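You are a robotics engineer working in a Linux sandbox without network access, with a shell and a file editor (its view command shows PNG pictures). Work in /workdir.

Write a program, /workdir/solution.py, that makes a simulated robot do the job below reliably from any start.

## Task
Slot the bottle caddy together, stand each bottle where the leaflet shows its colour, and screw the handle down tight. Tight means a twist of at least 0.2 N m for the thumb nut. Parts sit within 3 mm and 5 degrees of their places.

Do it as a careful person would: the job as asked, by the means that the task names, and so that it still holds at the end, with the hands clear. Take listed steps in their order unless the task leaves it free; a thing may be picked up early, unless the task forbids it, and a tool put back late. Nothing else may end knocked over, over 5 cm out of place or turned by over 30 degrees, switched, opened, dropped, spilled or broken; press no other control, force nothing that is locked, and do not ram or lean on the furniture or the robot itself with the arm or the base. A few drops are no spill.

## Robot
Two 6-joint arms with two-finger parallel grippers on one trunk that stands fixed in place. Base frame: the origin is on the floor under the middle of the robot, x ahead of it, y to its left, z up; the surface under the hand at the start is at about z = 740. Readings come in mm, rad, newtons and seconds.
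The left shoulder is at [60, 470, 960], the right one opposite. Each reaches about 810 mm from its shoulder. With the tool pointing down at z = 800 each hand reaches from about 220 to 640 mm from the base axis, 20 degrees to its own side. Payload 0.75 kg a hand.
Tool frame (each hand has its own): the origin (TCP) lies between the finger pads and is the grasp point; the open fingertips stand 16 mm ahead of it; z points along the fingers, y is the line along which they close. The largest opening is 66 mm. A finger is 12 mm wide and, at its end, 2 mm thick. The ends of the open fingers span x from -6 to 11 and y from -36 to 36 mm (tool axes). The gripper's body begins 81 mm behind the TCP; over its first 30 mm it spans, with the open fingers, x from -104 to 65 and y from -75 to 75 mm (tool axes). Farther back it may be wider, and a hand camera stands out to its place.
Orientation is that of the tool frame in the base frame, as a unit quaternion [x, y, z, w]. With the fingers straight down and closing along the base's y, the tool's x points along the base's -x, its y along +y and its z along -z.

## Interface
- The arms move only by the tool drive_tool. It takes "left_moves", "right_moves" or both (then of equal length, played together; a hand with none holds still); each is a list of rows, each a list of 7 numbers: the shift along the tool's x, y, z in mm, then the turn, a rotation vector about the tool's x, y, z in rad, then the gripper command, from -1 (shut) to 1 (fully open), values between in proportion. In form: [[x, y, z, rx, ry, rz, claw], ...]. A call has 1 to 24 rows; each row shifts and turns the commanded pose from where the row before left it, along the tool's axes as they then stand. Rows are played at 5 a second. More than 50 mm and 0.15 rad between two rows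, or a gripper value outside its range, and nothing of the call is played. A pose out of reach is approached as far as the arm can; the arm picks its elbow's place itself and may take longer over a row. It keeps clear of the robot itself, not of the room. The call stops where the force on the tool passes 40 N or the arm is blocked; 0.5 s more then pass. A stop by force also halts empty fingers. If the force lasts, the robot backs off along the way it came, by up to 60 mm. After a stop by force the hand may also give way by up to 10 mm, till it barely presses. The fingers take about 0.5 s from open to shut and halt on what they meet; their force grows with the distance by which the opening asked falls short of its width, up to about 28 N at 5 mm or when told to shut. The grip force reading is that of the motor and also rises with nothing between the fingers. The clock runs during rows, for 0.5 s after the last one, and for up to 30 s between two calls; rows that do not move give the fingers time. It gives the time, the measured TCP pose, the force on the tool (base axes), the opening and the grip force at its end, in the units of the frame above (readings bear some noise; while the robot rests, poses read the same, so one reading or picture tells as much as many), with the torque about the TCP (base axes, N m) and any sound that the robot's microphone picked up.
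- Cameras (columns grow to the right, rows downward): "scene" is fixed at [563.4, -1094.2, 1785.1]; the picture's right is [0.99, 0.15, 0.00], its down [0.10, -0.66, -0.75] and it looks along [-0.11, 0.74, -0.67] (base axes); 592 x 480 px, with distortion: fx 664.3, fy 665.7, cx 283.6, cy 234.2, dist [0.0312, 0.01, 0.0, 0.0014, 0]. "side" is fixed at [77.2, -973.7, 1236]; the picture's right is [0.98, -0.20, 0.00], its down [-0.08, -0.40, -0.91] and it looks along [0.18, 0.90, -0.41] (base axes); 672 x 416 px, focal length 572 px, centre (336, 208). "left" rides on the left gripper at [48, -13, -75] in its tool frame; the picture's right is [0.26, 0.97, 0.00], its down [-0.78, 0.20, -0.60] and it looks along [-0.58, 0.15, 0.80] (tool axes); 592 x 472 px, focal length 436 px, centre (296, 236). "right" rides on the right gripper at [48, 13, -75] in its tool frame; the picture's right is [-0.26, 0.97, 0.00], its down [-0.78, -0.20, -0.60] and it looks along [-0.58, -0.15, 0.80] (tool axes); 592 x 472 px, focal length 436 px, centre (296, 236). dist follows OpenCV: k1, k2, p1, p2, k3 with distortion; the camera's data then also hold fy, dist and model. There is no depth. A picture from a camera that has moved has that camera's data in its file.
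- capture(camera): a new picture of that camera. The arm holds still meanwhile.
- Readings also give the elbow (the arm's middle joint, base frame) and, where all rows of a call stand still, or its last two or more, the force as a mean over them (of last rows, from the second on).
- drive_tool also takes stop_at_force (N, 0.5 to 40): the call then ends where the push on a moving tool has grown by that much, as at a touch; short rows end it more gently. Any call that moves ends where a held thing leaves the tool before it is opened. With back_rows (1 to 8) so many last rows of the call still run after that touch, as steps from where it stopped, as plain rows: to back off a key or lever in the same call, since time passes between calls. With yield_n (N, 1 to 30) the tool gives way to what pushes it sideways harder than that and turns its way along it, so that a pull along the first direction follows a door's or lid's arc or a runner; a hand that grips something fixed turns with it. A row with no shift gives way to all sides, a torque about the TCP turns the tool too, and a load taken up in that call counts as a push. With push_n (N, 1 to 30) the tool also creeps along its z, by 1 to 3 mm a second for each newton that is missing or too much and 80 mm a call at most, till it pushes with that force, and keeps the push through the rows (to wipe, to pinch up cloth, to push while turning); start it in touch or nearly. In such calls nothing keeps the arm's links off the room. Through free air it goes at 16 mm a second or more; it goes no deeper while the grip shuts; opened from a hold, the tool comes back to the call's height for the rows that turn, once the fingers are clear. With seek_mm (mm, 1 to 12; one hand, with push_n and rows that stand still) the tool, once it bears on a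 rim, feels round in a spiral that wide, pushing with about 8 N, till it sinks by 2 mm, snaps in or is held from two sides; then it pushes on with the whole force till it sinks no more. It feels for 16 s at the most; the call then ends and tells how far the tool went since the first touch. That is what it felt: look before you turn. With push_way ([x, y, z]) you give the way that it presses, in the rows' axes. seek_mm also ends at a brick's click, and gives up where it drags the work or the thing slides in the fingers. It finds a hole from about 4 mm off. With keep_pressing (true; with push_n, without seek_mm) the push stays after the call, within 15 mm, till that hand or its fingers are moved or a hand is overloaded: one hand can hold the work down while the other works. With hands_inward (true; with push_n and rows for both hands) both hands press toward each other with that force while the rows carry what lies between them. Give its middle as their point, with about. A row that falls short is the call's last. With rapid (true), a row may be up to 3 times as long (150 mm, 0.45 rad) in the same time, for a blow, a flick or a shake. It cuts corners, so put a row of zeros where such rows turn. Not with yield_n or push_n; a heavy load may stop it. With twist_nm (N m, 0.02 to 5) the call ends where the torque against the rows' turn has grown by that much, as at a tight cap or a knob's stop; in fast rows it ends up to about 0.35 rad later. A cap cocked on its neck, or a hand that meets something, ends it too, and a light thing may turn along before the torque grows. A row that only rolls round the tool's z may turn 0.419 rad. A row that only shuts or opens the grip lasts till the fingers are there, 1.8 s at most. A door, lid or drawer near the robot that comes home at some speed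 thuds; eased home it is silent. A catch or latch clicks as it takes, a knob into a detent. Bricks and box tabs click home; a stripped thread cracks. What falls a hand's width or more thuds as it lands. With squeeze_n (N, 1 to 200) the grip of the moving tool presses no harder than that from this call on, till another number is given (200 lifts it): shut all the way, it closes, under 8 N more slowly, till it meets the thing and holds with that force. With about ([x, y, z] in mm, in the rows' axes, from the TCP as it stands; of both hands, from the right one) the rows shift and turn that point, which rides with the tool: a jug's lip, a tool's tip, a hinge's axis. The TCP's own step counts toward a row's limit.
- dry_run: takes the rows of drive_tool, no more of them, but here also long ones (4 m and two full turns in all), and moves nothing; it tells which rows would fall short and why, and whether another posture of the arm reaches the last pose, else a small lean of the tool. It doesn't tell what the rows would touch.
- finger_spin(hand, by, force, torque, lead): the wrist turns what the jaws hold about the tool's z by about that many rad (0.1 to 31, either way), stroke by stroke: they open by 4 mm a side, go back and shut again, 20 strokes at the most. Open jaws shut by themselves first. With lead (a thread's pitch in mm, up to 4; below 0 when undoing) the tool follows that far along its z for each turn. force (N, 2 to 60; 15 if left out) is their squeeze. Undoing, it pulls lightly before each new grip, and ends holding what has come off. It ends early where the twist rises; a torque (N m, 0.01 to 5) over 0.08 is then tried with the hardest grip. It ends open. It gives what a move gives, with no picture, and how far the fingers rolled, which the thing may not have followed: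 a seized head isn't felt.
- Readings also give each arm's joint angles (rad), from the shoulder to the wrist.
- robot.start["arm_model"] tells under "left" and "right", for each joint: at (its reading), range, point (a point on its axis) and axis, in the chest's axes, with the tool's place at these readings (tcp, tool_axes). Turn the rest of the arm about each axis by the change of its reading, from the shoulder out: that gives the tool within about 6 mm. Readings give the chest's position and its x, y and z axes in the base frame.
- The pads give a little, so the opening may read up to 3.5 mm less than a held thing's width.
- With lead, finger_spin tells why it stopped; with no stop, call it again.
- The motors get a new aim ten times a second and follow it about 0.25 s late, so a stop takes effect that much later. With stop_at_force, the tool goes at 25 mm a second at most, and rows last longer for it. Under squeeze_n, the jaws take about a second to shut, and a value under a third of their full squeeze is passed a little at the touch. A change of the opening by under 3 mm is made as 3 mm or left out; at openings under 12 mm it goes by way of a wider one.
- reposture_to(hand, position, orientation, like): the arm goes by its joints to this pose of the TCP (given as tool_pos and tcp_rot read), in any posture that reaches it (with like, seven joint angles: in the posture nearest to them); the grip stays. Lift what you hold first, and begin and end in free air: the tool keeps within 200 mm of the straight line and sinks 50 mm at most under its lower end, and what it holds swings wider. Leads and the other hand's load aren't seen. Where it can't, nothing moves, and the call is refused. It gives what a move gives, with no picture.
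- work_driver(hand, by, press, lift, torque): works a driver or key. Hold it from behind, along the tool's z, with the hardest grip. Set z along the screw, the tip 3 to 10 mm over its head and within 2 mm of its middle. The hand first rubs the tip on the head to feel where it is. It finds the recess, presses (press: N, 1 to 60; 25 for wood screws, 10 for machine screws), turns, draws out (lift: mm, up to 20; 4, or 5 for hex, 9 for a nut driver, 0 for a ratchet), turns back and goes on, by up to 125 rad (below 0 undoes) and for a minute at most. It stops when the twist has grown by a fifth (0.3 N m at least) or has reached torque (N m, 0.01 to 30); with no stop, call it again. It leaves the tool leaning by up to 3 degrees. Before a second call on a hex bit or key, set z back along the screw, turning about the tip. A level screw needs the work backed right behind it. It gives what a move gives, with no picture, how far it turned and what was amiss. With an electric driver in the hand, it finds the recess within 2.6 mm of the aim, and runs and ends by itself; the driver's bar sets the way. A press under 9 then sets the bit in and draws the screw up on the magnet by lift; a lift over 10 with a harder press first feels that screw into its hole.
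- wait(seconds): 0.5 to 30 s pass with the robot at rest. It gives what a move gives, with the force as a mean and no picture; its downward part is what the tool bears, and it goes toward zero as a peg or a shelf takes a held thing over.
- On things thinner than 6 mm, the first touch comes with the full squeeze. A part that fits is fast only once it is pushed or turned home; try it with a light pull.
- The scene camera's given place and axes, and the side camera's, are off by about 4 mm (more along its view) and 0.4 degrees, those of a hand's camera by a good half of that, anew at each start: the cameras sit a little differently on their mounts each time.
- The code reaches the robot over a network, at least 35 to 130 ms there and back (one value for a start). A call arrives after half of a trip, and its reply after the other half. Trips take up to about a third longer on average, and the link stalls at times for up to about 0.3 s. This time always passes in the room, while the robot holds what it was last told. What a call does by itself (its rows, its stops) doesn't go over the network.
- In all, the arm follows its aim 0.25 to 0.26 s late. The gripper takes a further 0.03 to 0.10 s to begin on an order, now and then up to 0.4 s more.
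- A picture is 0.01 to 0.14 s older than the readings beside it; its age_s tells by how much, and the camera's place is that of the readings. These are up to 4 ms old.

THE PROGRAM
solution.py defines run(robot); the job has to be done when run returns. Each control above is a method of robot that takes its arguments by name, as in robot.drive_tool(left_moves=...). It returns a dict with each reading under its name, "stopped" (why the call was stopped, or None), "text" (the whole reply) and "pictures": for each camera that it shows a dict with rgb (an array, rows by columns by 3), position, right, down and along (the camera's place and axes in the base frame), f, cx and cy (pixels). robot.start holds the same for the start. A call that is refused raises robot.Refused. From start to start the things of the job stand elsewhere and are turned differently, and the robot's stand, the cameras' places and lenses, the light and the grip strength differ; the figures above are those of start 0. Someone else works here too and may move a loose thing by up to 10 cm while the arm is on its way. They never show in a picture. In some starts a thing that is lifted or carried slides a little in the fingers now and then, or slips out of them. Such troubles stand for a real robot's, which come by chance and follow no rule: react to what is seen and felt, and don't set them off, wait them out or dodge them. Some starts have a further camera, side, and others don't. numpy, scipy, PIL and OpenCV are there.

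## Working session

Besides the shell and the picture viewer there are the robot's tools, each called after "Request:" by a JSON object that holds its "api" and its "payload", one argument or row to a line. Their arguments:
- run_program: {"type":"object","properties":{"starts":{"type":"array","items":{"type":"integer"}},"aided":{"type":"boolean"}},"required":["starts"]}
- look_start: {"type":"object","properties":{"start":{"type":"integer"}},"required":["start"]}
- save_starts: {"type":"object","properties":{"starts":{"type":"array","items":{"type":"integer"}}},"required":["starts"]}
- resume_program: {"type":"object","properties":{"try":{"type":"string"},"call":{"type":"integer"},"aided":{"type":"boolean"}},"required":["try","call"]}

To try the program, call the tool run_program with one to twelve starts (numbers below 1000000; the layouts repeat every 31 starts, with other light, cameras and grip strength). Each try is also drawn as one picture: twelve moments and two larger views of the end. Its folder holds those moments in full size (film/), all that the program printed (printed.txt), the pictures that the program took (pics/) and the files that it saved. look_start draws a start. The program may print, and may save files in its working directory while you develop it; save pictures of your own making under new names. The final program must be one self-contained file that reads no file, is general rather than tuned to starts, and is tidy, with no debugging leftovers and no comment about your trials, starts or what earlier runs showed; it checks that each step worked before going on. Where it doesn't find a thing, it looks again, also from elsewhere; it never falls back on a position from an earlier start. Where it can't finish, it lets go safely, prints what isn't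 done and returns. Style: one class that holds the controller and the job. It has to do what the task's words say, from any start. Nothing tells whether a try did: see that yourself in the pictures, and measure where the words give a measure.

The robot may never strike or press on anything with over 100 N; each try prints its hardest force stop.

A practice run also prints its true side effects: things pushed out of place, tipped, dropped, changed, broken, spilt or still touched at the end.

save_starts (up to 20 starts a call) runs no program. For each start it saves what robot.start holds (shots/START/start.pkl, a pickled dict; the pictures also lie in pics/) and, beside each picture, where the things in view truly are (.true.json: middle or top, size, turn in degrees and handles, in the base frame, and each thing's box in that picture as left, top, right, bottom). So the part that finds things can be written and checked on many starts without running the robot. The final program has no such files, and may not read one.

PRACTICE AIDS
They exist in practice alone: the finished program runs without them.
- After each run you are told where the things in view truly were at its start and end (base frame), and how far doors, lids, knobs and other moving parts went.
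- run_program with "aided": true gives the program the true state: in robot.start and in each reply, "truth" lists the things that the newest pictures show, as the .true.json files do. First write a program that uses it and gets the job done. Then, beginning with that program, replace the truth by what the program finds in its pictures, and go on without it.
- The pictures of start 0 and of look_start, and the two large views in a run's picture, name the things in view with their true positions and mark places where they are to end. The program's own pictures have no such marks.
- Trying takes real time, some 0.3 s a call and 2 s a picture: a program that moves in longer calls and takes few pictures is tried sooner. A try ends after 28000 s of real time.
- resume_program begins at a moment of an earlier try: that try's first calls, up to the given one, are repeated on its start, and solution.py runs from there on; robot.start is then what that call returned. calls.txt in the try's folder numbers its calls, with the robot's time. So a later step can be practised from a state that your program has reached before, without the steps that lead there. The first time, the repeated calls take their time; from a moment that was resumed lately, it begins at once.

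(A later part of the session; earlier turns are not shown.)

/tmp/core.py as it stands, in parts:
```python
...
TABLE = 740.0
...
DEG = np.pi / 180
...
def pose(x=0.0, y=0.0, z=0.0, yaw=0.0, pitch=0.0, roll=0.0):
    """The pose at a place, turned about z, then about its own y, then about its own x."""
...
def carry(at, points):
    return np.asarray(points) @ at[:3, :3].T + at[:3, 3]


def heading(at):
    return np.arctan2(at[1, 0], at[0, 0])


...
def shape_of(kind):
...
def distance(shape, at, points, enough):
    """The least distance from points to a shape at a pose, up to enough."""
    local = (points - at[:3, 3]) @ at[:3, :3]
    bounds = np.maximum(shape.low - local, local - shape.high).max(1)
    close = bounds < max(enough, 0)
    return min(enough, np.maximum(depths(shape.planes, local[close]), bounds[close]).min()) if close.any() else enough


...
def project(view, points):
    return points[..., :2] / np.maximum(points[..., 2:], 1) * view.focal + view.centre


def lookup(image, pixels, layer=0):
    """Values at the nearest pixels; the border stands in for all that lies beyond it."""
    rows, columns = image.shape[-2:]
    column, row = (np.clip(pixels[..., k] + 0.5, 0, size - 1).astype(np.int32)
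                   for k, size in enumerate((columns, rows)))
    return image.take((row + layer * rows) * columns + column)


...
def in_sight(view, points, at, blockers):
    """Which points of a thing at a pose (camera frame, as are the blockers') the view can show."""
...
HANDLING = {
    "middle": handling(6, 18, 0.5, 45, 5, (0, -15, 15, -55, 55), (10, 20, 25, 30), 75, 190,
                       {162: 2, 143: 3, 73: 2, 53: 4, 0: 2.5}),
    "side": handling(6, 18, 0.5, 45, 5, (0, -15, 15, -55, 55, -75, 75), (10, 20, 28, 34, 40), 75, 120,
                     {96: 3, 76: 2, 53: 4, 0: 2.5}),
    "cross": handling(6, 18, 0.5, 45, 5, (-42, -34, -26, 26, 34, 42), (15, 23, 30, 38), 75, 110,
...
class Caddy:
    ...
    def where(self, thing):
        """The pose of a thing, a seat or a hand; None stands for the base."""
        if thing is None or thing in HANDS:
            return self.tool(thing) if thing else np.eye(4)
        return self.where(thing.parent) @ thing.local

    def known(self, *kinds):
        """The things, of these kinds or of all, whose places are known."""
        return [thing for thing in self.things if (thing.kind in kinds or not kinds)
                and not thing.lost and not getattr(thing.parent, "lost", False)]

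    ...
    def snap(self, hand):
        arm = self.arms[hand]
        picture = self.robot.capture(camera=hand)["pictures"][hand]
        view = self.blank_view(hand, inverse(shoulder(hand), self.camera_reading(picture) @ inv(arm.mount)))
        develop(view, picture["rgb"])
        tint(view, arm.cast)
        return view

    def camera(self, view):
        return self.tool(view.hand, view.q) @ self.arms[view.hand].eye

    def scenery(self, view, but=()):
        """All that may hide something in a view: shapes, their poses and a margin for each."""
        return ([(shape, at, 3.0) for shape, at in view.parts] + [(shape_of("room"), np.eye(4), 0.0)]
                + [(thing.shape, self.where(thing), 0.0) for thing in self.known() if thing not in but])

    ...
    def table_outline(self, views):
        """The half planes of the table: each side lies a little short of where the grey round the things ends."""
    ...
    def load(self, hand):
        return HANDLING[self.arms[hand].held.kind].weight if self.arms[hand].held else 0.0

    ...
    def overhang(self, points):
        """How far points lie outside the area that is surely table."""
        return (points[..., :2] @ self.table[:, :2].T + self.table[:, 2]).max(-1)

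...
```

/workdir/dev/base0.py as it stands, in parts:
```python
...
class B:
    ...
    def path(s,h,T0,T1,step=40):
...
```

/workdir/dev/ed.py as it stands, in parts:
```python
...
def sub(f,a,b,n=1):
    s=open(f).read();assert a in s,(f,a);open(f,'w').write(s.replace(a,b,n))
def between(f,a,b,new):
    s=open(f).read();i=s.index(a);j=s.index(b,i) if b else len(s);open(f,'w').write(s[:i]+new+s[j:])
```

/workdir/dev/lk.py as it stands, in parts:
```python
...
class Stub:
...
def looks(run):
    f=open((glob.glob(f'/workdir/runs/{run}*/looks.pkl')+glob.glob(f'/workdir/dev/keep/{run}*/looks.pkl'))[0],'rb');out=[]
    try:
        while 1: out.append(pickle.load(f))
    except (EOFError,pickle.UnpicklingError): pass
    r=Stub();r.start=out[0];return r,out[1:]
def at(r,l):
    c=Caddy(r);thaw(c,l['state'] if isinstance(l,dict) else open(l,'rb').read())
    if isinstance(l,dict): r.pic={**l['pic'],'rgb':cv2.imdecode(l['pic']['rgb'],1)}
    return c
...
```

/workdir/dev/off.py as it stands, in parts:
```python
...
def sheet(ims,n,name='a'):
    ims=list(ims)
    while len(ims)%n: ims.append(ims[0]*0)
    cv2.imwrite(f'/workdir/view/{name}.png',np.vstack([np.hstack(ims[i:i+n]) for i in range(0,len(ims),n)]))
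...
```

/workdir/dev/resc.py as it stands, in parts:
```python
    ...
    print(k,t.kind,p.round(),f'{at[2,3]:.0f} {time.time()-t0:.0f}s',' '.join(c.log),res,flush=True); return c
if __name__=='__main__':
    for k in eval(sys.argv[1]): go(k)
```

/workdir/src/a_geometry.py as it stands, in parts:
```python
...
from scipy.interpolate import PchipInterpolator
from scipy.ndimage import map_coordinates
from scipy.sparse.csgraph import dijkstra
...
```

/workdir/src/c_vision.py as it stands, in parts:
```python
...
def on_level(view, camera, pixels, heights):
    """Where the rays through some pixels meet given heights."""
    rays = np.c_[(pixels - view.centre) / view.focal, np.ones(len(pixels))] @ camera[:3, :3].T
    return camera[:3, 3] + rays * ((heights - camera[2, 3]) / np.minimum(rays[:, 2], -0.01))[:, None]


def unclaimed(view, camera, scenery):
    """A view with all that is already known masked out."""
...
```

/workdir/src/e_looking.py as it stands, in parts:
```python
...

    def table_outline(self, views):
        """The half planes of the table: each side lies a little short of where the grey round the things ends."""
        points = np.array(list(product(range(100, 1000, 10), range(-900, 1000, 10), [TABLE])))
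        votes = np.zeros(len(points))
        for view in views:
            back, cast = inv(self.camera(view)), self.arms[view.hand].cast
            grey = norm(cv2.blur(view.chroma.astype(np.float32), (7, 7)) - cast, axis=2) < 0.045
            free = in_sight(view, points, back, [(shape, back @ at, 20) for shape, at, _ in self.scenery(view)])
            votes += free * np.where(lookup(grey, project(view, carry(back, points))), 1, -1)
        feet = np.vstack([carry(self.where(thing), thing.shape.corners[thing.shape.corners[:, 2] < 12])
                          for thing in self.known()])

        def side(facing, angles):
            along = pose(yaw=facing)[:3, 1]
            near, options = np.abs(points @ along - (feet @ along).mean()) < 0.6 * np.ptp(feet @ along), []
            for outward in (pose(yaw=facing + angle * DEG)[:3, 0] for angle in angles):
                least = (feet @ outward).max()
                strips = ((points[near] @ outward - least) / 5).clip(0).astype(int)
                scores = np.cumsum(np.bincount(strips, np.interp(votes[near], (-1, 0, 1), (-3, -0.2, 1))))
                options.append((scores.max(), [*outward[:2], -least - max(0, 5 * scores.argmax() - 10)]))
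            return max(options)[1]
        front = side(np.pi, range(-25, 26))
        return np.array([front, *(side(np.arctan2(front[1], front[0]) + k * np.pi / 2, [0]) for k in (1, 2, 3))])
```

```bash
cd /workdir/dev && mkdir -p tabs && cat > tb0.py <<'EOF'
"""collects the first survey of each logged run"""
from lk import *
for p in sorted(glob.glob('/workdir/runs/0[345]*/looks.pkl')):
    name=p.split('/')[-2]
    if os.path.exists(f'tabs/{name}.pkl') or name<'031': continue
    try:
        f=open(p,'rb');start=pickle.load(f);r=Stub();r.start=start;L=[]
        while 1:
            l=pickle.load(f);c=at(r,l)
            if c.table is not None: break
            L.append(l)
        if len(L)<8: print(name,'resumed');continue
        pickle.dump((start,L,l),open(f'tabs/{name}.pkl','wb'))
        print(name,int(name.split('start')[1])%31,len(L),round(np.degrees(np.arctan2(-c.table[0,1],-c.table[0,0]))),c.table[:,2].round(),'leaf',round(np.degrees(heading(c.leaflet.local))))
    except Exception as e: print(name,'ERR',repr(e)[:80])
EOF
./py tb0.py | grep -v resumed | sort -k2,2n
```

```text
031_start93 0 14 -11 [ 215. -498. -865. -734.] leaf 1
040_start217 0 14 -11 [ 216. -498. -867. -736.] leaf 2
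031_start94 1 14 4 [ 253. -521. -918. -712.] leaf 2
040_start218 1 14 4 [ 253. -526. -919. -705.] leaf 1
040_start219 2 28 4 [ 240. -495. -919. -745.] leaf 9
031_start96 3 14 12 [ 274. -551. -961. -692.] leaf 20
040_start220 3 14 11 [ 281. -537. -957. -700.] leaf 21
033_start128 4 14 8 [ 211. -558. -892. -686.] leaf 14
034_start128 4 14 8 [ 214. -562. -902. -682.] leaf 14
040_start221 4 14 6 [ 230. -544. -895. -693.] leaf 15
033_start129 5 14 -9 [ 301. -660. -920. -577.] leaf -9
040_start222 5 14 -8 [ 289. -664. -908. -561.] leaf -3
050_start317 7 14 2 [ 242. -622. -910. -613.] leaf 17
031_start101 8 14 3 [ 193. -598. -837. -640.] leaf 1
040_start225 8 14 25 [  52. -675. -721. -460.] leaf 1
033_start133 9 14 -6 [ 307. -675. -992. -572.] leaf -14
031_start103 10 42 -9 [ 299. -593. -920. -638.] leaf -13
033_start134 10 42 -8 [ 297. -615. -909. -630.] leaf -13
050_start320 10 14 -5 [ 274. -649. -888. -589.] leaf -13
034_start166 11 28 3 [ 267. -587. -948. -660.] leaf -7
035_start166 11 28 3 [ 266. -587. -947. -659.] leaf -7
033_start136 12 14 0 [ 232. -635. -907. -597.] leaf 9
034_start168 13 14 -10 [ 221. -547. -876. -682.] leaf -11
035_start168 13 14 -10 [ 220. -548. -876. -680.] leaf -12
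038_start200 14 14 3 [ 292. -565. -968. -679.] leaf 3
046_start200 14 14 3 [ 286. -566. -969. -678.] leaf 2
047_start200 14 14 3 [ 291. -563. -971. -681.] leaf 3
034_start170 15 14 -3 [ 310. -517. -988. -726.] leaf 0
035_start170 15 14 -3 [ 309. -516. -987. -727.] leaf 0
038_start201 15 14 -3 [ 308. -520. -984. -724.] leaf 0
046_start201 15 14 -3 [ 309. -520. -986. -725.] leaf 0
038_start202 16 14 -7 [ 243. -619. -838. -598.] leaf -1
047_start202 16 14 -8 [ 242. -613. -845. -605.] leaf 0
034_start172 17 14 4 [ 226. -598. -800. -634.] leaf 1
038_start203 17 14 4 [ 226. -598. -880. -635.] leaf 1
047_start203 17 14 4 [ 226. -609. -880. -631.] leaf 1
033_start142 18 14 -8 [ 276. -648. -952. -592.] leaf -19
038_start204 18 14 -8 [ 274. -648. -953. -596.] leaf -22
038_start205 19 14 0 [ 241. -589. -898. -659.] leaf -4
043_start205 19 14 0 [ 240. -589. -898. -655.] leaf -3
045_start205 19 14 0 [ 242. -588. -896. -648.] leaf -2
046_start205 19 14 0 [ 240. -589. -896. -659.] leaf -4
038_start206 20 14 -3 [ 254. -619. -932. -623.] leaf -4
043_start206 20 14 -3 [ 254. -619. -932. -622.] leaf -4
045_start206 20 14 -3 [ 254. -620. -928. -623.] leaf -4
038_start207 21 28 0 [ 251. -645. -925. -588.] leaf -3
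047_start207 21 28 1 [ 247. -664. -928. -582.] leaf -3
031_start115 22 14 14 [ 324. -624. -909. -611.] leaf 14
039_start208 22 14 14 [ 325. -622. -919. -614.] leaf 16
043_start208 22 14 14 [ 324. -627. -920. -617.] leaf 16
044_start208 22 28 15 [ 325. -633. -914. -608.] leaf 19
045_start208 22 14 14 [ 324. -620. -920. -620.] leaf 15
046_start208 22 14 15 [ 326. -634. -921. -607.] leaf 16
033_start147 23 14 4 [ 294. -658. -974. -584.] leaf 7
034_start147 23 14 4 [ 295. -658. -975. -586.] leaf 7
035_start147 23 14 4 [ 294. -658. -975. -584.] leaf 7
039_start209 23 14 5 [ 292. -661. -978. -579.] leaf 8
039_start210 24 28 0 [ 241. -559. -919. -680.] leaf 1
034_start180 25 14 2 [ 229. -578. -887. -663.] leaf 6
035_start180 25 14 2 [ 229. -578. -886. -663.] leaf 6
039_start211 25 14 2 [ 230. -579. -887. -663.] leaf 6
033_start150 26 14 -7 [ 284. -522. -910. -694.] leaf -10
039_start212 26 14 -7 [ 282. -533. -907. -682.] leaf -10
039_start213 27 14 -1 [ 282. -530. -963. -718.] leaf -6
043_start213 27 14 -1 [ 282. -525. -967. -716.] leaf -6
044_start213 27 14 -1 [ 281. -523. -966. -719.] leaf -6
039_start214 28 14 -9 [ 251. -516. -916. -717.] leaf -13
034_start184 29 14 2 [ 239. -615. -892. -625.] leaf 4
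035_start184 29 14 2 [ 239. -614. -892. -625.] leaf 4
039_start215 29 14 2 [ 244. -615. -891. -620.] leaf 4
043_start215 29 14 2 [ 244. -609. -891. -625.] leaf 4
045_start215 29 14 2 [ 243. -616. -891. -621.] leaf 4
040_start216 30 14 1 [ 242. -649. -929. -590.] leaf -2
```

```bash
cd /workdir/dev && cat > tb1.py <<'EOF'
from lk import *
def case(name):
    start,L,l=pickle.load(open(f'/workdir/dev/tabs/{name}.pkl','rb'));r=Stub();r.start=start;c=at(r,l);V=[]
    for x in L:
        c.reading=at(r,x).reading;v=c.snap(x['hand']);v.rgb=r.pic['rgb'];V.append(v)
    return c,V
def topdown(c,V,tables):
    X,Y=np.meshgrid(np.arange(1050,100,-3),np.arange(850,-850,-3),indexing='ij');P=np.c_[X.ravel(),Y.ravel(),np.full(X.size,TABLE)]
    tot=np.zeros((len(P),3));n=np.zeros(len(P))
    for v in V[:14]:
        back=inv(c.camera(v));seen=in_sight(v,P,back,[(o,back@p,m+2) for o,p,m in c.scenery(v)]);px=project(v,carry(back,P))
        g=np.exp(-np.array([c.arms[v.hand].cast[0],0,c.arms[v.hand].cast[1]]))
        for k in range(3): tot[:,k]+=seen*lookup(v.rgb[...,k].astype(np.float32),px)*g[k]
        n+=seen
    im=(tot/np.maximum(n,1)[:,None]*1.4).clip(0,255).reshape(*X.shape,3)[:,:,::-1].astype(np.uint8).copy();im[(n==0).reshape(X.shape)]=(90,0,90)
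    for t,col in tables:
        c.table=t;im[(np.abs(c.overhang(P))<1.5).reshape(X.shape)]=col
    return im
if __name__=='__main__':
    ims=[]
    for name in sys.argv[1:]:
        c,V=case(name);im=topdown(c,V,[(c.table,(0,0,255)),(c.table_outline(V),(0,255,0))]);cv2.putText(im,name,(5,20),0,.6,(255,255,255),2);ims.append(im)
    sheet(ims,3)
EOF
./py tb1.py 050_start320 040_start225 040_start221 031_start101 031_start103 033_start129 031_start96 038_start202 033_start150
```

```text
(no output)
```

View /workdir/view/a.png

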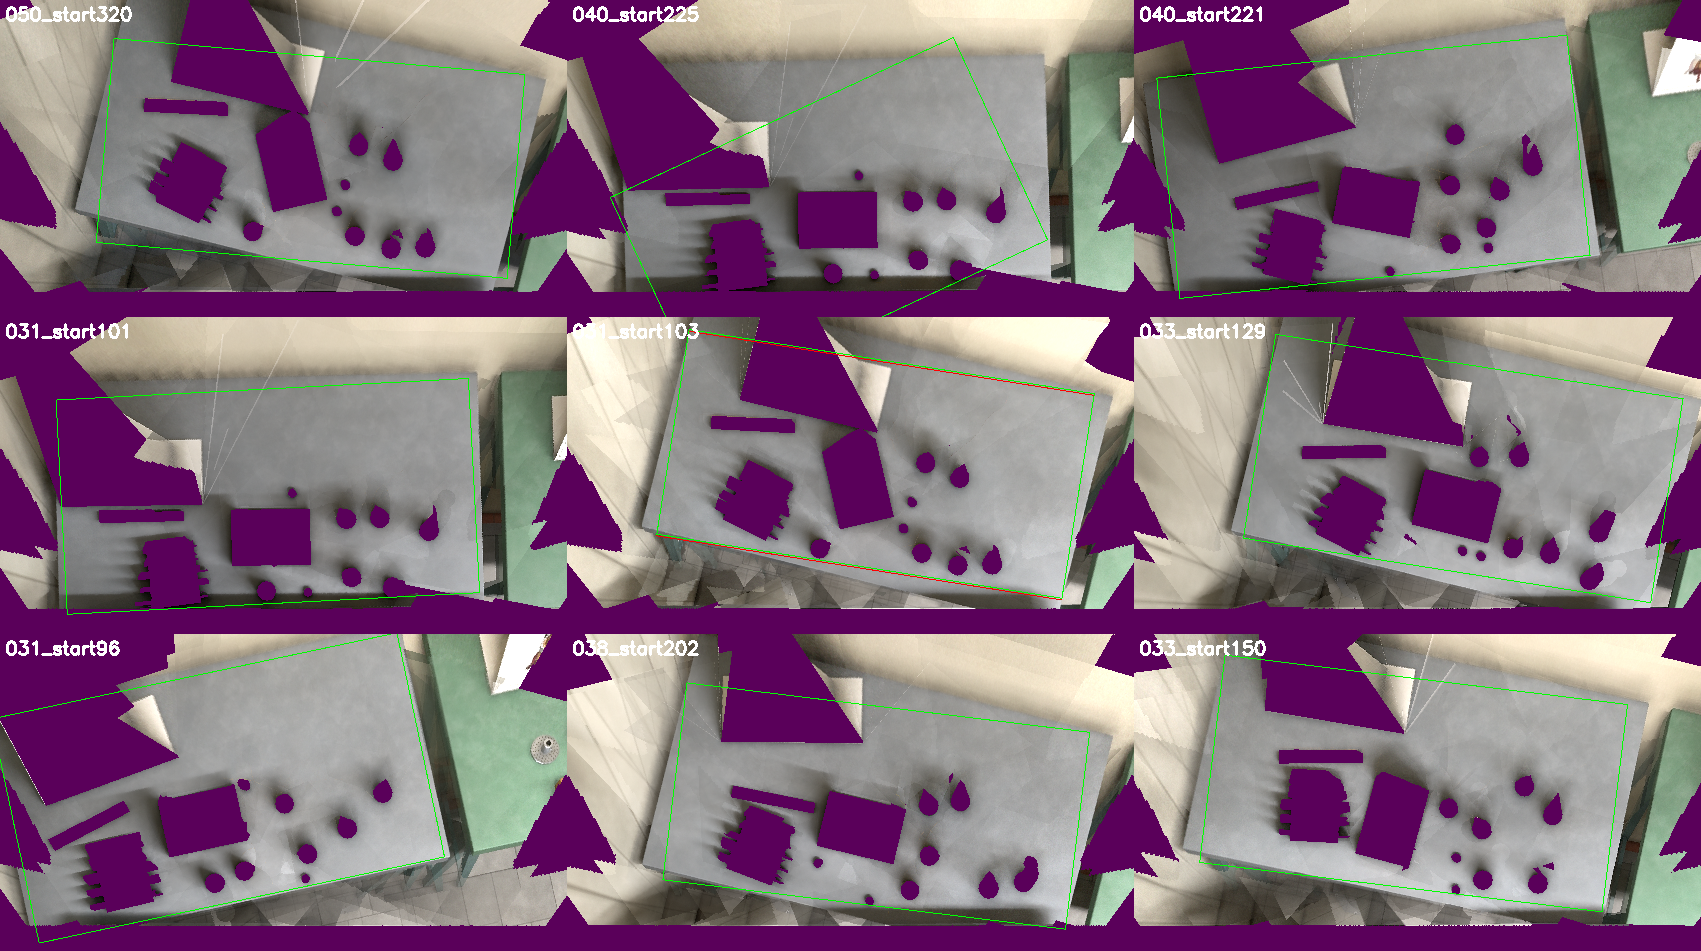

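```bash
cd /workdir && cat dev/ed.py && grep -n "def " src/c_vision.py src/d_filter.py src/a_geometry.py | cut -c1-130 && grep -n "overhang" src/*.py | cut -c1-200 && sed -n 236,262p src/c_vision.py && sed -n 260,279p src/g_choosing.py
```

```text
import os
os.chdir('/workdir')
A,B,C,D,E,F,G,H=sorted('src/'+f for f in os.listdir('src') if f.endswith('.py'))
def sub(f,a,b,n=1):
    s=open(f).read();assert a in s,(f,a);open(f,'w').write(s.replace(a,b,n))
def between(f,a,b,new):
    s=open(f).read();i=s.index(a);j=s.index(b,i) if b else len(s);open(f,'w').write(s[:i]+new+s[j:])
src/c_vision.py:12:def project(view, points):
src/c_vision.py:16:def lookup(image, pixels, layer=0):
src/c_vision.py:24:def finger_mask(view, mount, width):
src/c_vision.py:39:def develop(view, rgb):
src/c_vision.py:57:def table_cast(views):
src/c_vision.py:66:def tint(view, cast):
src/c_vision.py:75:def likeness(paint):
src/c_vision.py:84:def in_sight(view, points, at, blockers):
src/c_vision.py:95:def edge_samples(view, shape, at, blockers):
src/c_vision.py:111:def in_picture(view, points, normals, at):
src/c_vision.py:118:def nearest_edges(view, pixels, across, span):
src/c_vision.py:135:def moved_pixels(view, points, at, steps):
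src/c_vision.py:144:def paint_scores(view, paints, at, steps):
src/c_vision.py:155:def rough_steps(view, points, normals, paints, at, spread, rng):
src/c_vision.py:182:def model_noise(points):
src/c_vision.py:188:def refine(view, sampler, at, spread, step):
src/c_vision.py:211:def match(view, shape, at, spread, blockers, rng, sampler=None):
src/c_vision.py:229:def on_level(view, camera, pixels, heights):
src/c_vision.py:235:def unclaimed(view, camera, scenery):
src/c_vision.py:246:def guesses(view, camera, shape, rest, rng, count=3000):
src/c_vision.py:269:def outline_scores(view, back, shown, turns, places, shape, scale):
src/c_vision.py:282:def tumbled_poses(shape, cloud, sights, rng):
src/c_vision.py:310:def leaflet_dots(view, camera):
src/d_filter.py:3:def handling(width, opening, weight, pinch, depth, shifts, leans, lift, entry, stops, relay=np.inf, back=55,
src/d_filter.py:37:def squared(kind, grip):
src/d_filter.py:45:def tip_height(tool):
src/d_filter.py:49:def grounded(tool):
src/d_filter.py:56:def grips(kind):
src/d_filter.py:78:def pinching(width):
src/d_filter.py:83:def stray_grips(kind, reaches=(22, 12, 8, 5)):
src/d_filter.py:96:def strain(root, wrists):
src/d_filter.py:102:def overload(arm, kind, places, setting):
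src/d_filter.py:108:def efforts(arm, kind, places, rise, setting):
src/d_filter.py:117:def rearing(at, slide):
src/d_filter.py:125:def awkwardness(q):
src/d_filter.py:133:def tightness(gap):
src/d_filter.py:137:def crampedness(kind, at, obstacles):
src/d_filter.py:143:def passing(*holds):
src/d_filter.py:153:def seat_for(kind, parent, local, entry, stops):
src/d_filter.py:159:def spot_for(kind, parent, local):
src/d_filter.py:175:def level_poses(places, ways):
src/d_filter.py:183:def level(at):
src/d_filter.py:187:def ground_gaps(shape, places, other, at):
src/d_filter.py:197:def wall(end):
src/d_filter.py:201:def dragged(places, ways, pulls):
src/d_filter.py:208:def charted(chart, places, ways):
src/d_filter.py:216:def pull_costs(terrain, places, ways):
src/d_filter.py:224:def prospects(terrain, staying):
src/d_filter.py:237:def drag_plans(terrain, staying, chart, at, gain=2.0):
src/d_filter.py:246:        def best(totals):
src/d_filter.py:273:def resting(kind, shift, turn, at=np.eye(4)):
src/d_filter.py:279:def glass_noise(eye, points):
src/d_filter.py:290:    def __init__(self, robot):
src/d_filter.py:313:    def joints(self, hand):
src/d_filter.py:323:    def width(self, hand):
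src/d_filter.py:327:    def camera_reading(picture):
src/d_filter.py:331:    def kinship(self, hand, q):
src/d_filter.py:334:    def error(self, hand, q):
src/d_filter.py:339:    def true_joints(self, hand, q=None):
src/d_filter.py:343:    def tool(self, hand, q=None):
src/d_filter.py:346:    def parts(self, hand):
src/d_filter.py:349:    def where(self, thing):
src/d_filter.py:355:    def known(self, *kinds):
src/d_filter.py:360:    def sway(self, thing, q=None):
src/d_filter.py:371:    def drift_to(self, hand, q):
src/d_filter.py:379:    def add(self, kind):
src/d_filter.py:386:    def anchor(self, thing, parent, local, spread):
src/d_filter.py:393:    def loosen(self, thing, spread):
src/d_filter.py:397:    def memory(self):
src/d_filter.py:402:    def recall(self, memory):
src/d_filter.py:407:    def absorb(self, result):
src/a_geometry.py:36:def pose(x=0.0, y=0.0, z=0.0, yaw=0.0, pitch=0.0, roll=0.0):
src/a_geometry.py:45:def pose_of(turn, place):
src/a_geometry.py:51:def step_pose(step):
src/a_geometry.py:56:def step_between(first, second):
src/a_geometry.py:61:def stride(first, second):
src/a_geometry.py:66:def blend(first, second, part):
src/a_geometry.py:70:def raised(at, height):
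src/a_geometry.py:74:def carry(at, points):
src/a_geometry.py:78:def heading(at):
src/a_geometry.py:82:def tilt(at):
src/a_geometry.py:86:def lies(at):
src/a_geometry.py:90:def wrap(angle, period=2 * np.pi):
src/a_geometry.py:94:def unit(vectors):
src/a_geometry.py:98:def adjoint(at):
src/a_geometry.py:104:def pointing(yaw, lean=0.0, roll=0.0):
src/a_geometry.py:109:def shoulder(hand):
src/a_geometry.py:113:def links(root, q):
src/a_geometry.py:123:def forward(root, q):
src/a_geometry.py:127:def joint_twists(root, q):
src/a_geometry.py:133:def inverse(root, tool):
src/a_geometry.py:146:def slack(q):
src/a_geometry.py:151:def lead(q, way, force=np.zeros(3), load=0.0):
src/a_geometry.py:161:def outreach(root, at):
src/a_geometry.py:165:def eased(length):
src/g_choosing.py:125:            base = slide / 20 + min(tightness(room), 30) + max(self.overhang(poses[-1, :3, 3]) + 30, 0) / 5
src/g_choosing.py:191:    def overhang(self, points):
src/g_choosing.py:204:        places = places[self.overhang(feet).max(1) < -25]
src/g_choosing.py:264:        brink, fixed, clutter, clearing = self.overhang(feet @ frames.swapaxes(1, 2)).max(1).clip(0), 1, 0, 0
    """A view with all that is already known masked out."""
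    mask = np.zeros(view.size, np.uint8)
    for shape, at, _ in scenery:
        for hull in shape.hulls:
            corners = carry(inv(camera) @ at, hull)
            if corners[:, 2].min() > 10:
                cv2.fillConvexPoly(mask, cv2.convexHull(project(view, corners).astype(np.int32)), 1)
    return SimpleNamespace(**{**vars(view), "mask": view.mask | (cv2.dilate(mask, np.ones((7, 7))) > 0)})


def guesses(view, camera, shape, rest, rng, count=3000):
    """A few places on the table at which the colours of a resting shape fit the picture, each with a score."""
    paints = [(name, carry(rest, probes)) for name, probes in shape.paints]
    paint, probes = paints[0]
    pixels = np.argwhere((likeness(paint) > 0.5)[view.colour] & ~view.mask)[:, ::-1]
    if len(pixels) < 20:
        return []
    probes, steps = rng.choice(probes, count), np.zeros((count, 6))
    steps[:, 5] = 0 if shape.round and not lies(rest) else rng.uniform(-np.pi, np.pi, count)
    steps[:, :3] = (on_level(view, camera, rng.choice(pixels, count), TABLE + probes[:, 2])
                    - Rotation.from_rotvec(steps[:, 3:]).apply(probes))
    steps = steps[(np.abs(steps[:, :2] - [490, 0]) < [320, 680]).all(1)]
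    scores = paint_scores(view, paints, inv(camera), steps)
    if len(shape.halo):
        scores -= 0.6 * paint_scores(view, [(paint, carry(rest, shape.halo))], inv(camera), steps)
    found = []
    while len(found) < 4 and scores.max(initial=0) > 0.35:
    def terrain(self):
        """Charts of what it costs to pass a place with the frame, to clear it for work, and to hold a wall there."""
        frames = level_poses(PLACES, WAYS)
        feet = np.c_[box(-100, 100, -65, 65, 0, 0)[:4], np.ones(4)]
        brink, fixed, clutter, clearing = self.overhang(feet @ frames.swapaxes(1, 2)).max(1).clip(0), 1, 0, 0
        for thing in self.loose("stand", "leaflet", *BOARDS):
            fixed = np.minimum(fixed, self.berth_gaps(thing, frames) / (50 if thing is self.leaflet else 25))
        for thing in self.loose(*ROUND, "handle"):
            gaps, effort = self.berth_gaps(thing, frames), (self.taking(thing) + grips(thing.kind).costs).min()
            cost = min(effort / 2, 21) + (2 if thing.kind == "nut" else 4)
            clutter += cost * ((35 - gaps) / 20).clip(0, 1)
            clearing += cost * ((ELBOW_ROOM + 10 - gaps) / 20).clip(0, 1) * (thing.kind in BOTTLES)
        hazards = brink + (4 - 4 * fixed) ** 2
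        clearing += hazards + ((325 - frames[:, 0, 3]).clip(0) / 8) ** 2 + (frames[:, 1, 3] / 70) ** 2
        hazards = (hazards + clutter).reshape(PLACES.shape)
        hazards[[0, -1]] = hazards[:, [0, -1]] = 100
        holds = [(self.ease("frame", frames @ wall(end)) + grips("frame").costs / 2).min(2).T for end in (1, -1)]
        return SimpleNamespace(hazards=hazards, clearing=clearing.reshape(PLACES.shape),
                               holds=np.concatenate(np.reshape(holds, (2, 2, *PLACES.shape)), 3))
```

```bash
cd /workdir && sed -n 229,234p src/c_vision.py && cat > /tmp/e.py <<'EOF'
from ed import *
between(E,'    def table_outline(self, views):',None,'''    def table_outline(self, views):
        """The half planes of the table: a little inside the first straight edges that box the things in."""
        marks, lengths = [], []
        for view in views:
            camera = self.camera(view)
            pixels = np.argwhere((view.distance.min(0) == 0) & ~unclaimed(view, camera, self.scenery(view)).mask)
            points = on_level(view, camera, pixels[:, ::-1], np.full(len(pixels), TABLE))
            marks += list(points[in_sight(view, points, inv(camera), [(shape_of("room"), inv(camera), 5)])])
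        feet = np.vstack([carry(self.where(thing), thing.shape.corners[thing.shape.corners[:, 2] < 12])
                          for thing in self.known(*HANDLING, "stand") if not thing.parent])
        sides = np.array([[brink(np.array(marks), feet, (angle + quarter) * DEG) for quarter in (180, 270, 0, 90)]
                          for angle in np.arange(-25, 25, 0.5)])
        return sides[sides[:, :, 3].sum(1).argmax(), :, :3]
''')
sub(C,'def guesses(','''def brink(marks, feet, facing):
    """The half plane within the first long row of edge marks beyond some feet, and how that row stands out."""
    outward = pose(yaw=facing)[:3, 0]
    least = (feet @ outward).max()
    counts, offsets = np.histogram(marks @ outward, least + np.arange(-60, 600, 2))
    rows = (gaussian_filter1d(counts * 1.0, 2) - gaussian_filter1d(counts * 1.0, 10))[25:]
    return [*outward[:2], 4 - offsets[25 + np.argmax(rows >= 0.35 * rows.max())], rows.max()]


def guesses(''')
sub(A,'import map_coordinates','import gaussian_filter1d, map_coordinates')
EOF
cd dev && ./py /tmp/e.py && cat > tb2.py <<'EOF'
from tb1 import *
names=sorted((f[:-4] for f in os.listdir('tabs')),key=lambda n:(int(n.split('start')[1])%31,n))
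for name in names[int(sys.argv[1])::int(sys.argv[2])]:
    c,V=case(name);t0=time.time();t=c.table_outline(V)
    print(f"{int(name.split('start')[1])%31:2d}",name,f"{np.degrees(np.arctan2(-t[0,1],-t[0,0])):5.1f}",t[:,2].round(),'size',round(-t[1,2]-t[3,2]),round(-t[0,2]-t[2,2]),f'{time.time()-t0:.1f}s',flush=True)
EOF
(./py tb2.py 0 2 > /tmp/o0 & ./py tb2.py 1 2 > /tmp/o1; wait; cat /tmp/o0 /tmp/o1 | sort -n)
```

```text
def on_level(view, camera, pixels, heights):
    """Where the rays through some pixels meet given heights."""
    rays = np.c_[(pixels - view.centre) / view.focal, np.ones(len(pixels))] @ camera[:3, :3].T
    return camera[:3, 3] + rays * ((heights - camera[2, 3]) / np.minimum(rays[:, 2], -0.01))[:, None]


 0 031_start93 -13.5 [ 198. -486. -911. -773.] size 1258 713 1.5s
 0 040_start217 -13.5 [ 199. -485. -895. -773.] size 1258 696 1.2s
 1 031_start94   6.0 [ 236. -552. -622. -707.] size 1259 386 1.8s
 1 040_start218   6.0 [ 235. -557. -621. -705.] size 1261 386 1.7s
 2 040_start219   6.0 [ 236. -523. -935. -740.] size 1262 699 3.0s
 3 031_start96  12.5 [ 275. -562. -657. -697.] size 1259 382 2.0s
 3 040_start220  12.5 [ 275. -562. -655. -695.] size 1258 381 2.3s
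 4 033_start128   9.0 [ 204. -576. -653. -684.] size 1259 448 1.9s
 4 034_start128   8.5 [ 208. -576. -646. -687.] size 1262 438 1.8s
 4 040_start221   8.5 [ 208. -574. -642. -688.] size 1262 434 1.4s
 5 033_start129 -14.0 [ 273. -626. -974. -636.] size 1262 701 2.6s
 5 040_start222 -14.0 [ 273. -627. -977. -635.] size 1262 705 2.2s
 7 050_start317   4.5 [ 225. -654. -578. -385.] size 1039 353 1.8s
 8 031_start101   1.5 [ 164. -597. -861. -660.] size 1257 697 1.3s
 8 040_start225   1.5 [ 165. -597. -869. -661.] size 1259 704 1.0s
 9 033_start133  -6.0 [  308.  -684. -1008.  -581.] size 1265 700 2.1s
10 031_start103 -14.0 [ 267. -558. -970. -704.] size 1261 703 5.4s
10 033_start134 -14.0 [ 270. -559. -969. -703.] size 1262 699 6.0s
10 050_start320 -14.0 [ 270. -558. -970. -703.] size 1261 700 1.9s
11 034_start166   3.0 [ 264. -594. -965. -667.] size 1261 701 2.9s
11 035_start166   3.0 [ 263. -594. -964. -667.] size 1261 701 3.1s
12 033_start136   1.0 [ 228. -654. -925. -606.] size 1261 697 1.5s
13 034_start168 -12.0 [ 210. -540. -684. -715.] size 1255 473 1.4s
13 035_start168 -12.0 [ 211. -542. -685. -713.] size 1255 474 1.4s
14 038_start200   3.5 [ 288. -580. -696. -683.] size 1263 408 2.0s
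14 046_start200   3.0 [ 287. -575. -693. -687.] size 1261 406 2.0s
14 047_start200   3.5 [ 287. -579. -696. -684.] size 1263 409 2.1s
15 034_start170  -4.0 [ 307. -514. -728. -497.] size 1011 421 1.9s
15 035_start170  -4.0 [  306.  -513. -1006.  -500.] size 1012 699 1.9s
15 038_start201  -4.0 [  306.  -516. -1006.  -498.] size 1014 700 2.3s
15 046_start201  -4.0 [ 307. -516. -726. -498.] size 1015 419 2.3s
16 038_start202 -14.0 [ 206. -573. -906. -686.] size 1259 700 1.5s
16 047_start202 -14.0 [ 206. -573. -906. -686.] size 1259 700 1.6s
17 034_start172   6.5 [ 209. -635. -907. -624.] size 1260 698 1.3s
17 038_start203   6.0 [ 210. -631. -636. -629.] size 1260 426 1.5s
17 047_start203   6.0 [ 210. -632. -905. -628.] size 1260 695 1.3s
18 033_start142  -9.5 [ 275. -639. -975. -618.] size 1257 701 2.1s
18 038_start204  -9.5 [ 274. -639. -974. -619.] size 1258 700 1.8s
19 038_start205  -1.5 [ 226. -580. -683. -678.] size 1258 457 1.2s
19 043_start205  -1.5 [ 225. -580. -922. -678.] size 1258 697 1.3s
19 045_start205  -1.5 [ 225. -581. -688. -678.] size 1259 463 1.5s
19 046_start205  -1.5 [ 222. -580. -680. -678.] size 1258 457 1.3s
20 038_start206  -3.5 [ 251. -621. -949. -639.] size 1260 698 1.6s
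20 043_start206  -3.5 [ 251. -621. -949. -639.] size 1260 698 1.7s
20 045_start206  -4.0 [ 249. -619. -738. -644.] size 1263 489 1.7s
21 038_start207   1.0 [ 244. -672. -947. -589.] size 1262 704 2.0s
21 047_start207   1.0 [ 242. -671. -944. -591.] size 1262 702 2.2s
22 031_start115  15.5 [  321.  -651. -1021.  -609.] size 1260 700 2.1s
22 039_start208  15.5 [ 324. -650. -756. -433.] size 1083 432 2.2s
22 043_start208  15.5 [ 321. -649. -757. -433.] size 1082 436 2.0s
22 044_start208  15.5 [  323.  -646. -1025.  -406.] size 1052 702 4.1s
22 045_start208  15.5 [ 323. -647. -760. -436.] size 1083 437 2.1s
22 046_start208  15.5 [ 324. -648. -760. -435.] size 1083 437 2.4s
23 033_start147   4.5 [ 290. -674. -996. -591.] size 1265 706 1.6s
23 034_start147   4.5 [ 290. -674. -994. -590.] size 1264 704 1.9s
23 035_start147   5.0 [ 289. -677. -995. -586.] size 1264 706 1.8s
23 039_start209   5.0 [ 291. -672. -992. -589.] size 1261 701 2.1s
24 039_start210   0.5 [ 238. -574. -680. -687.] size 1261 442 2.5s
25 034_start180   1.5 [ 206. -582. -907. -679.] size 1261 701 1.6s
25 035_start180   1.5 [ 205. -582. -904. -678.] size 1261 699 1.4s
25 039_start211   1.5 [ 204. -583. -904. -677.] size 1260 700 1.6s
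26 033_start150 -12.0 [ 261. -495. -960. -766.] size 1261 699 1.7s
26 039_start212 -12.5 [ 261. -494. -959. -764.] size 1258 698 2.4s
27 039_start213  -1.0 [ 278. -536. -709. -727.] size 1262 431 1.6s
27 043_start213  -1.0 [ 278. -534. -709. -726.] size 1260 431 1.7s
27 044_start213  -1.0 [ 277. -532. -710. -729.] size 1261 433 1.6s
28 039_start214 -13.0 [ 244. -491. -682. -770.] size 1261 437 1.9s
29 034_start184   5.5 [ 211. -656. -914. -608.] size 1264 704 1.6s
29 035_start184   5.5 [ 211. -656. -914. -608.] size 1263 703 1.5s
29 039_start215   5.5 [ 211. -656. -910. -607.] size 1263 699 1.7s
29 043_start215   5.5 [ 211. -656. -912. -607.] size 1263 701 1.8s
29 045_start215   5.0 [ 212. -652. -911. -610.] size 1262 699 1.7s
30 040_start216   1.0 [ 242. -659. -689. -600.] size 1259 447 1.7s
```

```bash
cd /workdir && cat > /tmp/e.py <<'EOF'
from ed import *
between(E,'    def table_outline(self, views):',None,'''    def table_outline(self, views):
        """The half planes of the table: the rectangle of straight edges that the views show round the things."""
        marks = np.zeros((0, 3))
        for view in views:
            camera = self.camera(view)
            pixels = np.argwhere((view.distance.min(0) == 0) & ~unclaimed(view, camera, self.scenery(view)).mask)
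            points = on_level(view, camera, pixels[:, ::-1], TABLE)
            marks = np.r_[marks, points[in_sight(view, points, inv(camera), [(shape_of("room"), inv(camera), 5)])]]
        feet = np.vstack([carry(self.where(thing), thing.shape.corners) for thing in self.known()])
        sides = np.array([[boundary(marks, feet[feet[:, 2] < TABLE + 20], (angle + quarter) * DEG)
                           for quarter in (180, 270, 0, 90)] for angle in np.arange(-25, 25, 0.5)])
        return sides[sides[:, :, 3].sum(1).argmax(), :, :3]
''')
between(C,'def brink(','def guesses(','''def boundary(marks, feet, facing):
    """The half plane that ends just short of the first long row of edge marks beyond some feet, and its strength."""
    outward = pose(yaw=facing)[:3, 0]
    counts, offsets = np.histogram(marks @ outward, (feet @ outward).max() + np.arange(-80, 600, 2))
    rows = (gaussian_filter1d(counts * 1.0, 2) - gaussian_filter1d(counts * 1.0, 10))[25:]
    return [*outward[:2], 4 - offsets[25 + np.argmax(rows >= 0.45 * rows.max())], rows.max()]


''')
EOF
cd dev && ./py /tmp/e.py && (./py tb2.py 0 2 > /tmp/o0 & ./py tb2.py 1 2 > /tmp/o1; wait; cat /tmp/o0 /tmp/o1 | sort -n | awk '{w=$(NF-2);d=$(NF-1); if (w<1255||w>1270||d<695||d>712) print; else n++} END {print n, "good"}')
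```

```text
 0 031_start93 -13.5 [ 198. -486. -913. -772.] size 1257 715 0.1s
 4 033_start128   9.5 [ 199. -581. -666. -683.] size 1264 468 0.2s
 4 034_start128   8.5 [ 208. -576. -664. -687.] size 1262 456 0.2s
 8 031_start101   1.5 [ 222. -597. -863. -662.] size 1259 641 0.1s
 8 040_start225   1.5 [ 223. -597. -869. -661.] size 1259 646 0.1s
13 034_start168 -12.0 [ 210. -540. -686. -717.] size 1257 475 0.1s
13 035_start168 -12.0 [ 211. -544. -685. -715.] size 1259 474 0.2s
14 038_start200   3.5 [ 288. -580. -697. -683.] size 1263 409 0.2s
14 046_start200   3.0 [ 287. -577. -694. -687.] size 1263 407 0.2s
14 047_start200   3.5 [ 287. -579. -697. -684.] size 1263 410 0.2s
15 034_start170  -4.0 [  305.  -516. -1007.  -498.] size 1014 702 0.2s
15 035_start170  -4.0 [  304.  -515. -1006.  -503.] size 1018 701 0.2s
15 038_start201  -4.0 [  306.  -518. -1008.  -500.] size 1018 702 0.2s
15 046_start201  -4.0 [  307.  -516. -1008.  -501.] size 1017 701 0.2s
19 038_start205  -1.5 [ 224. -582. -683. -678.] size 1260 459 0.1s
19 045_start205  -1.5 [ 225. -581. -690. -679.] size 1260 466 0.1s
19 046_start205  -1.5 [ 222. -582. -681. -678.] size 1260 459 0.1s
20 045_start206  -3.5 [ 249. -622. -740. -640.] size 1262 491 0.2s
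22 039_start208  15.5 [ 322. -650. -758. -436.] size 1085 436 0.2s
22 043_start208  15.5 [ 321. -649. -760. -433.] size 1083 439 0.2s
22 044_start208  15.5 [  323.  -648. -1025.  -406.] size 1054 702 0.3s
22 045_start208  15.5 [ 323. -647. -761. -616.] size 1263 438 0.2s
22 046_start208  15.5 [ 324. -650. -762. -437.] size 1087 438 0.2s
24 039_start210   0.5 [ 238. -576. -680. -687.] size 1263 443 0.3s
49 good
```

```bash
cd /workdir && cat > /tmp/e.py <<'EOF'
from ed import *
sub(E,'''            camera = self.camera(view)
            pixels = np.argwhere((view.distance.min(0) == 0) & ~unclaimed(view, camera, self.scenery(view)).mask)
            points = on_level(view, camera, pixels[:, ::-1], TABLE)
            marks = np.r_[marks, points[in_sight(view, points, inv(camera), [(shape_of("room"), inv(camera), 5)])]]
''','''            back = inv(self.camera(view))
            points = on_level(view, inv(back), np.argwhere(view.distance.min(0) == 0)[:, ::-1], TABLE)
            blockers = [(shape, back @ at, 50 if shape is self.leaflet.shape else 8)
                        for shape, at, _ in self.scenery(view)]
            marks = np.r_[marks, points[in_sight(view, points, back, blockers)]]
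''')
EOF
cd dev && ./py /tmp/e.py && (./py tb2.py 0 2 > /tmp/o0 & ./py tb2.py 1 2 > /tmp/o1; wait; cat /tmp/o0 /tmp/o1 | sort -n | awk '{w=$(NF-2);d=$(NF-1); if (w<1255||w>1270||d<695||d>712) print; else n++} END {print n, "good"}'); ./py tb1.py 050_start320 040_start225 040_start221 031_start93 039_start208 033_start129 031_start96 038_start202 034_start170
```

```text
 0 031_start93 -13.5 [ 198. -486. -913. -772.] size 1257 715 0.4s
 4 040_start221   8.5 [ 208. -574. -662. -688.] size 1262 454 0.4s
 8 031_start101   1.5 [ 222. -597. -863. -662.] size 1259 641 0.3s
 8 040_start225   1.5 [ 223. -597. -869. -661.] size 1259 646 0.3s
13 035_start168 -12.0 [ 211. -544. -905. -715.] size 1259 694 0.3s
15 034_start170  -4.0 [  305.  -516. -1007.  -498.] size 1014 702 0.4s
15 035_start170  -4.0 [  304.  -515. -1006.  -501.] size 1016 701 0.4s
15 038_start201  -4.0 [  306.  -518. -1008.  -500.] size 1018 702 0.4s
22 031_start115  15.5 [ 321. -651. -755. -610.] size 1261 434 0.4s
22 044_start208  15.5 [  323.  -648. -1027.  -434.] size 1082 704 0.8s
22 046_start208  15.5 [ 324. -650. -760. -615.] size 1265 436 0.4s
29 035_start184   5.0 [ 212. -650. -936. -612.] size 1262 723 0.3s
61 good
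```

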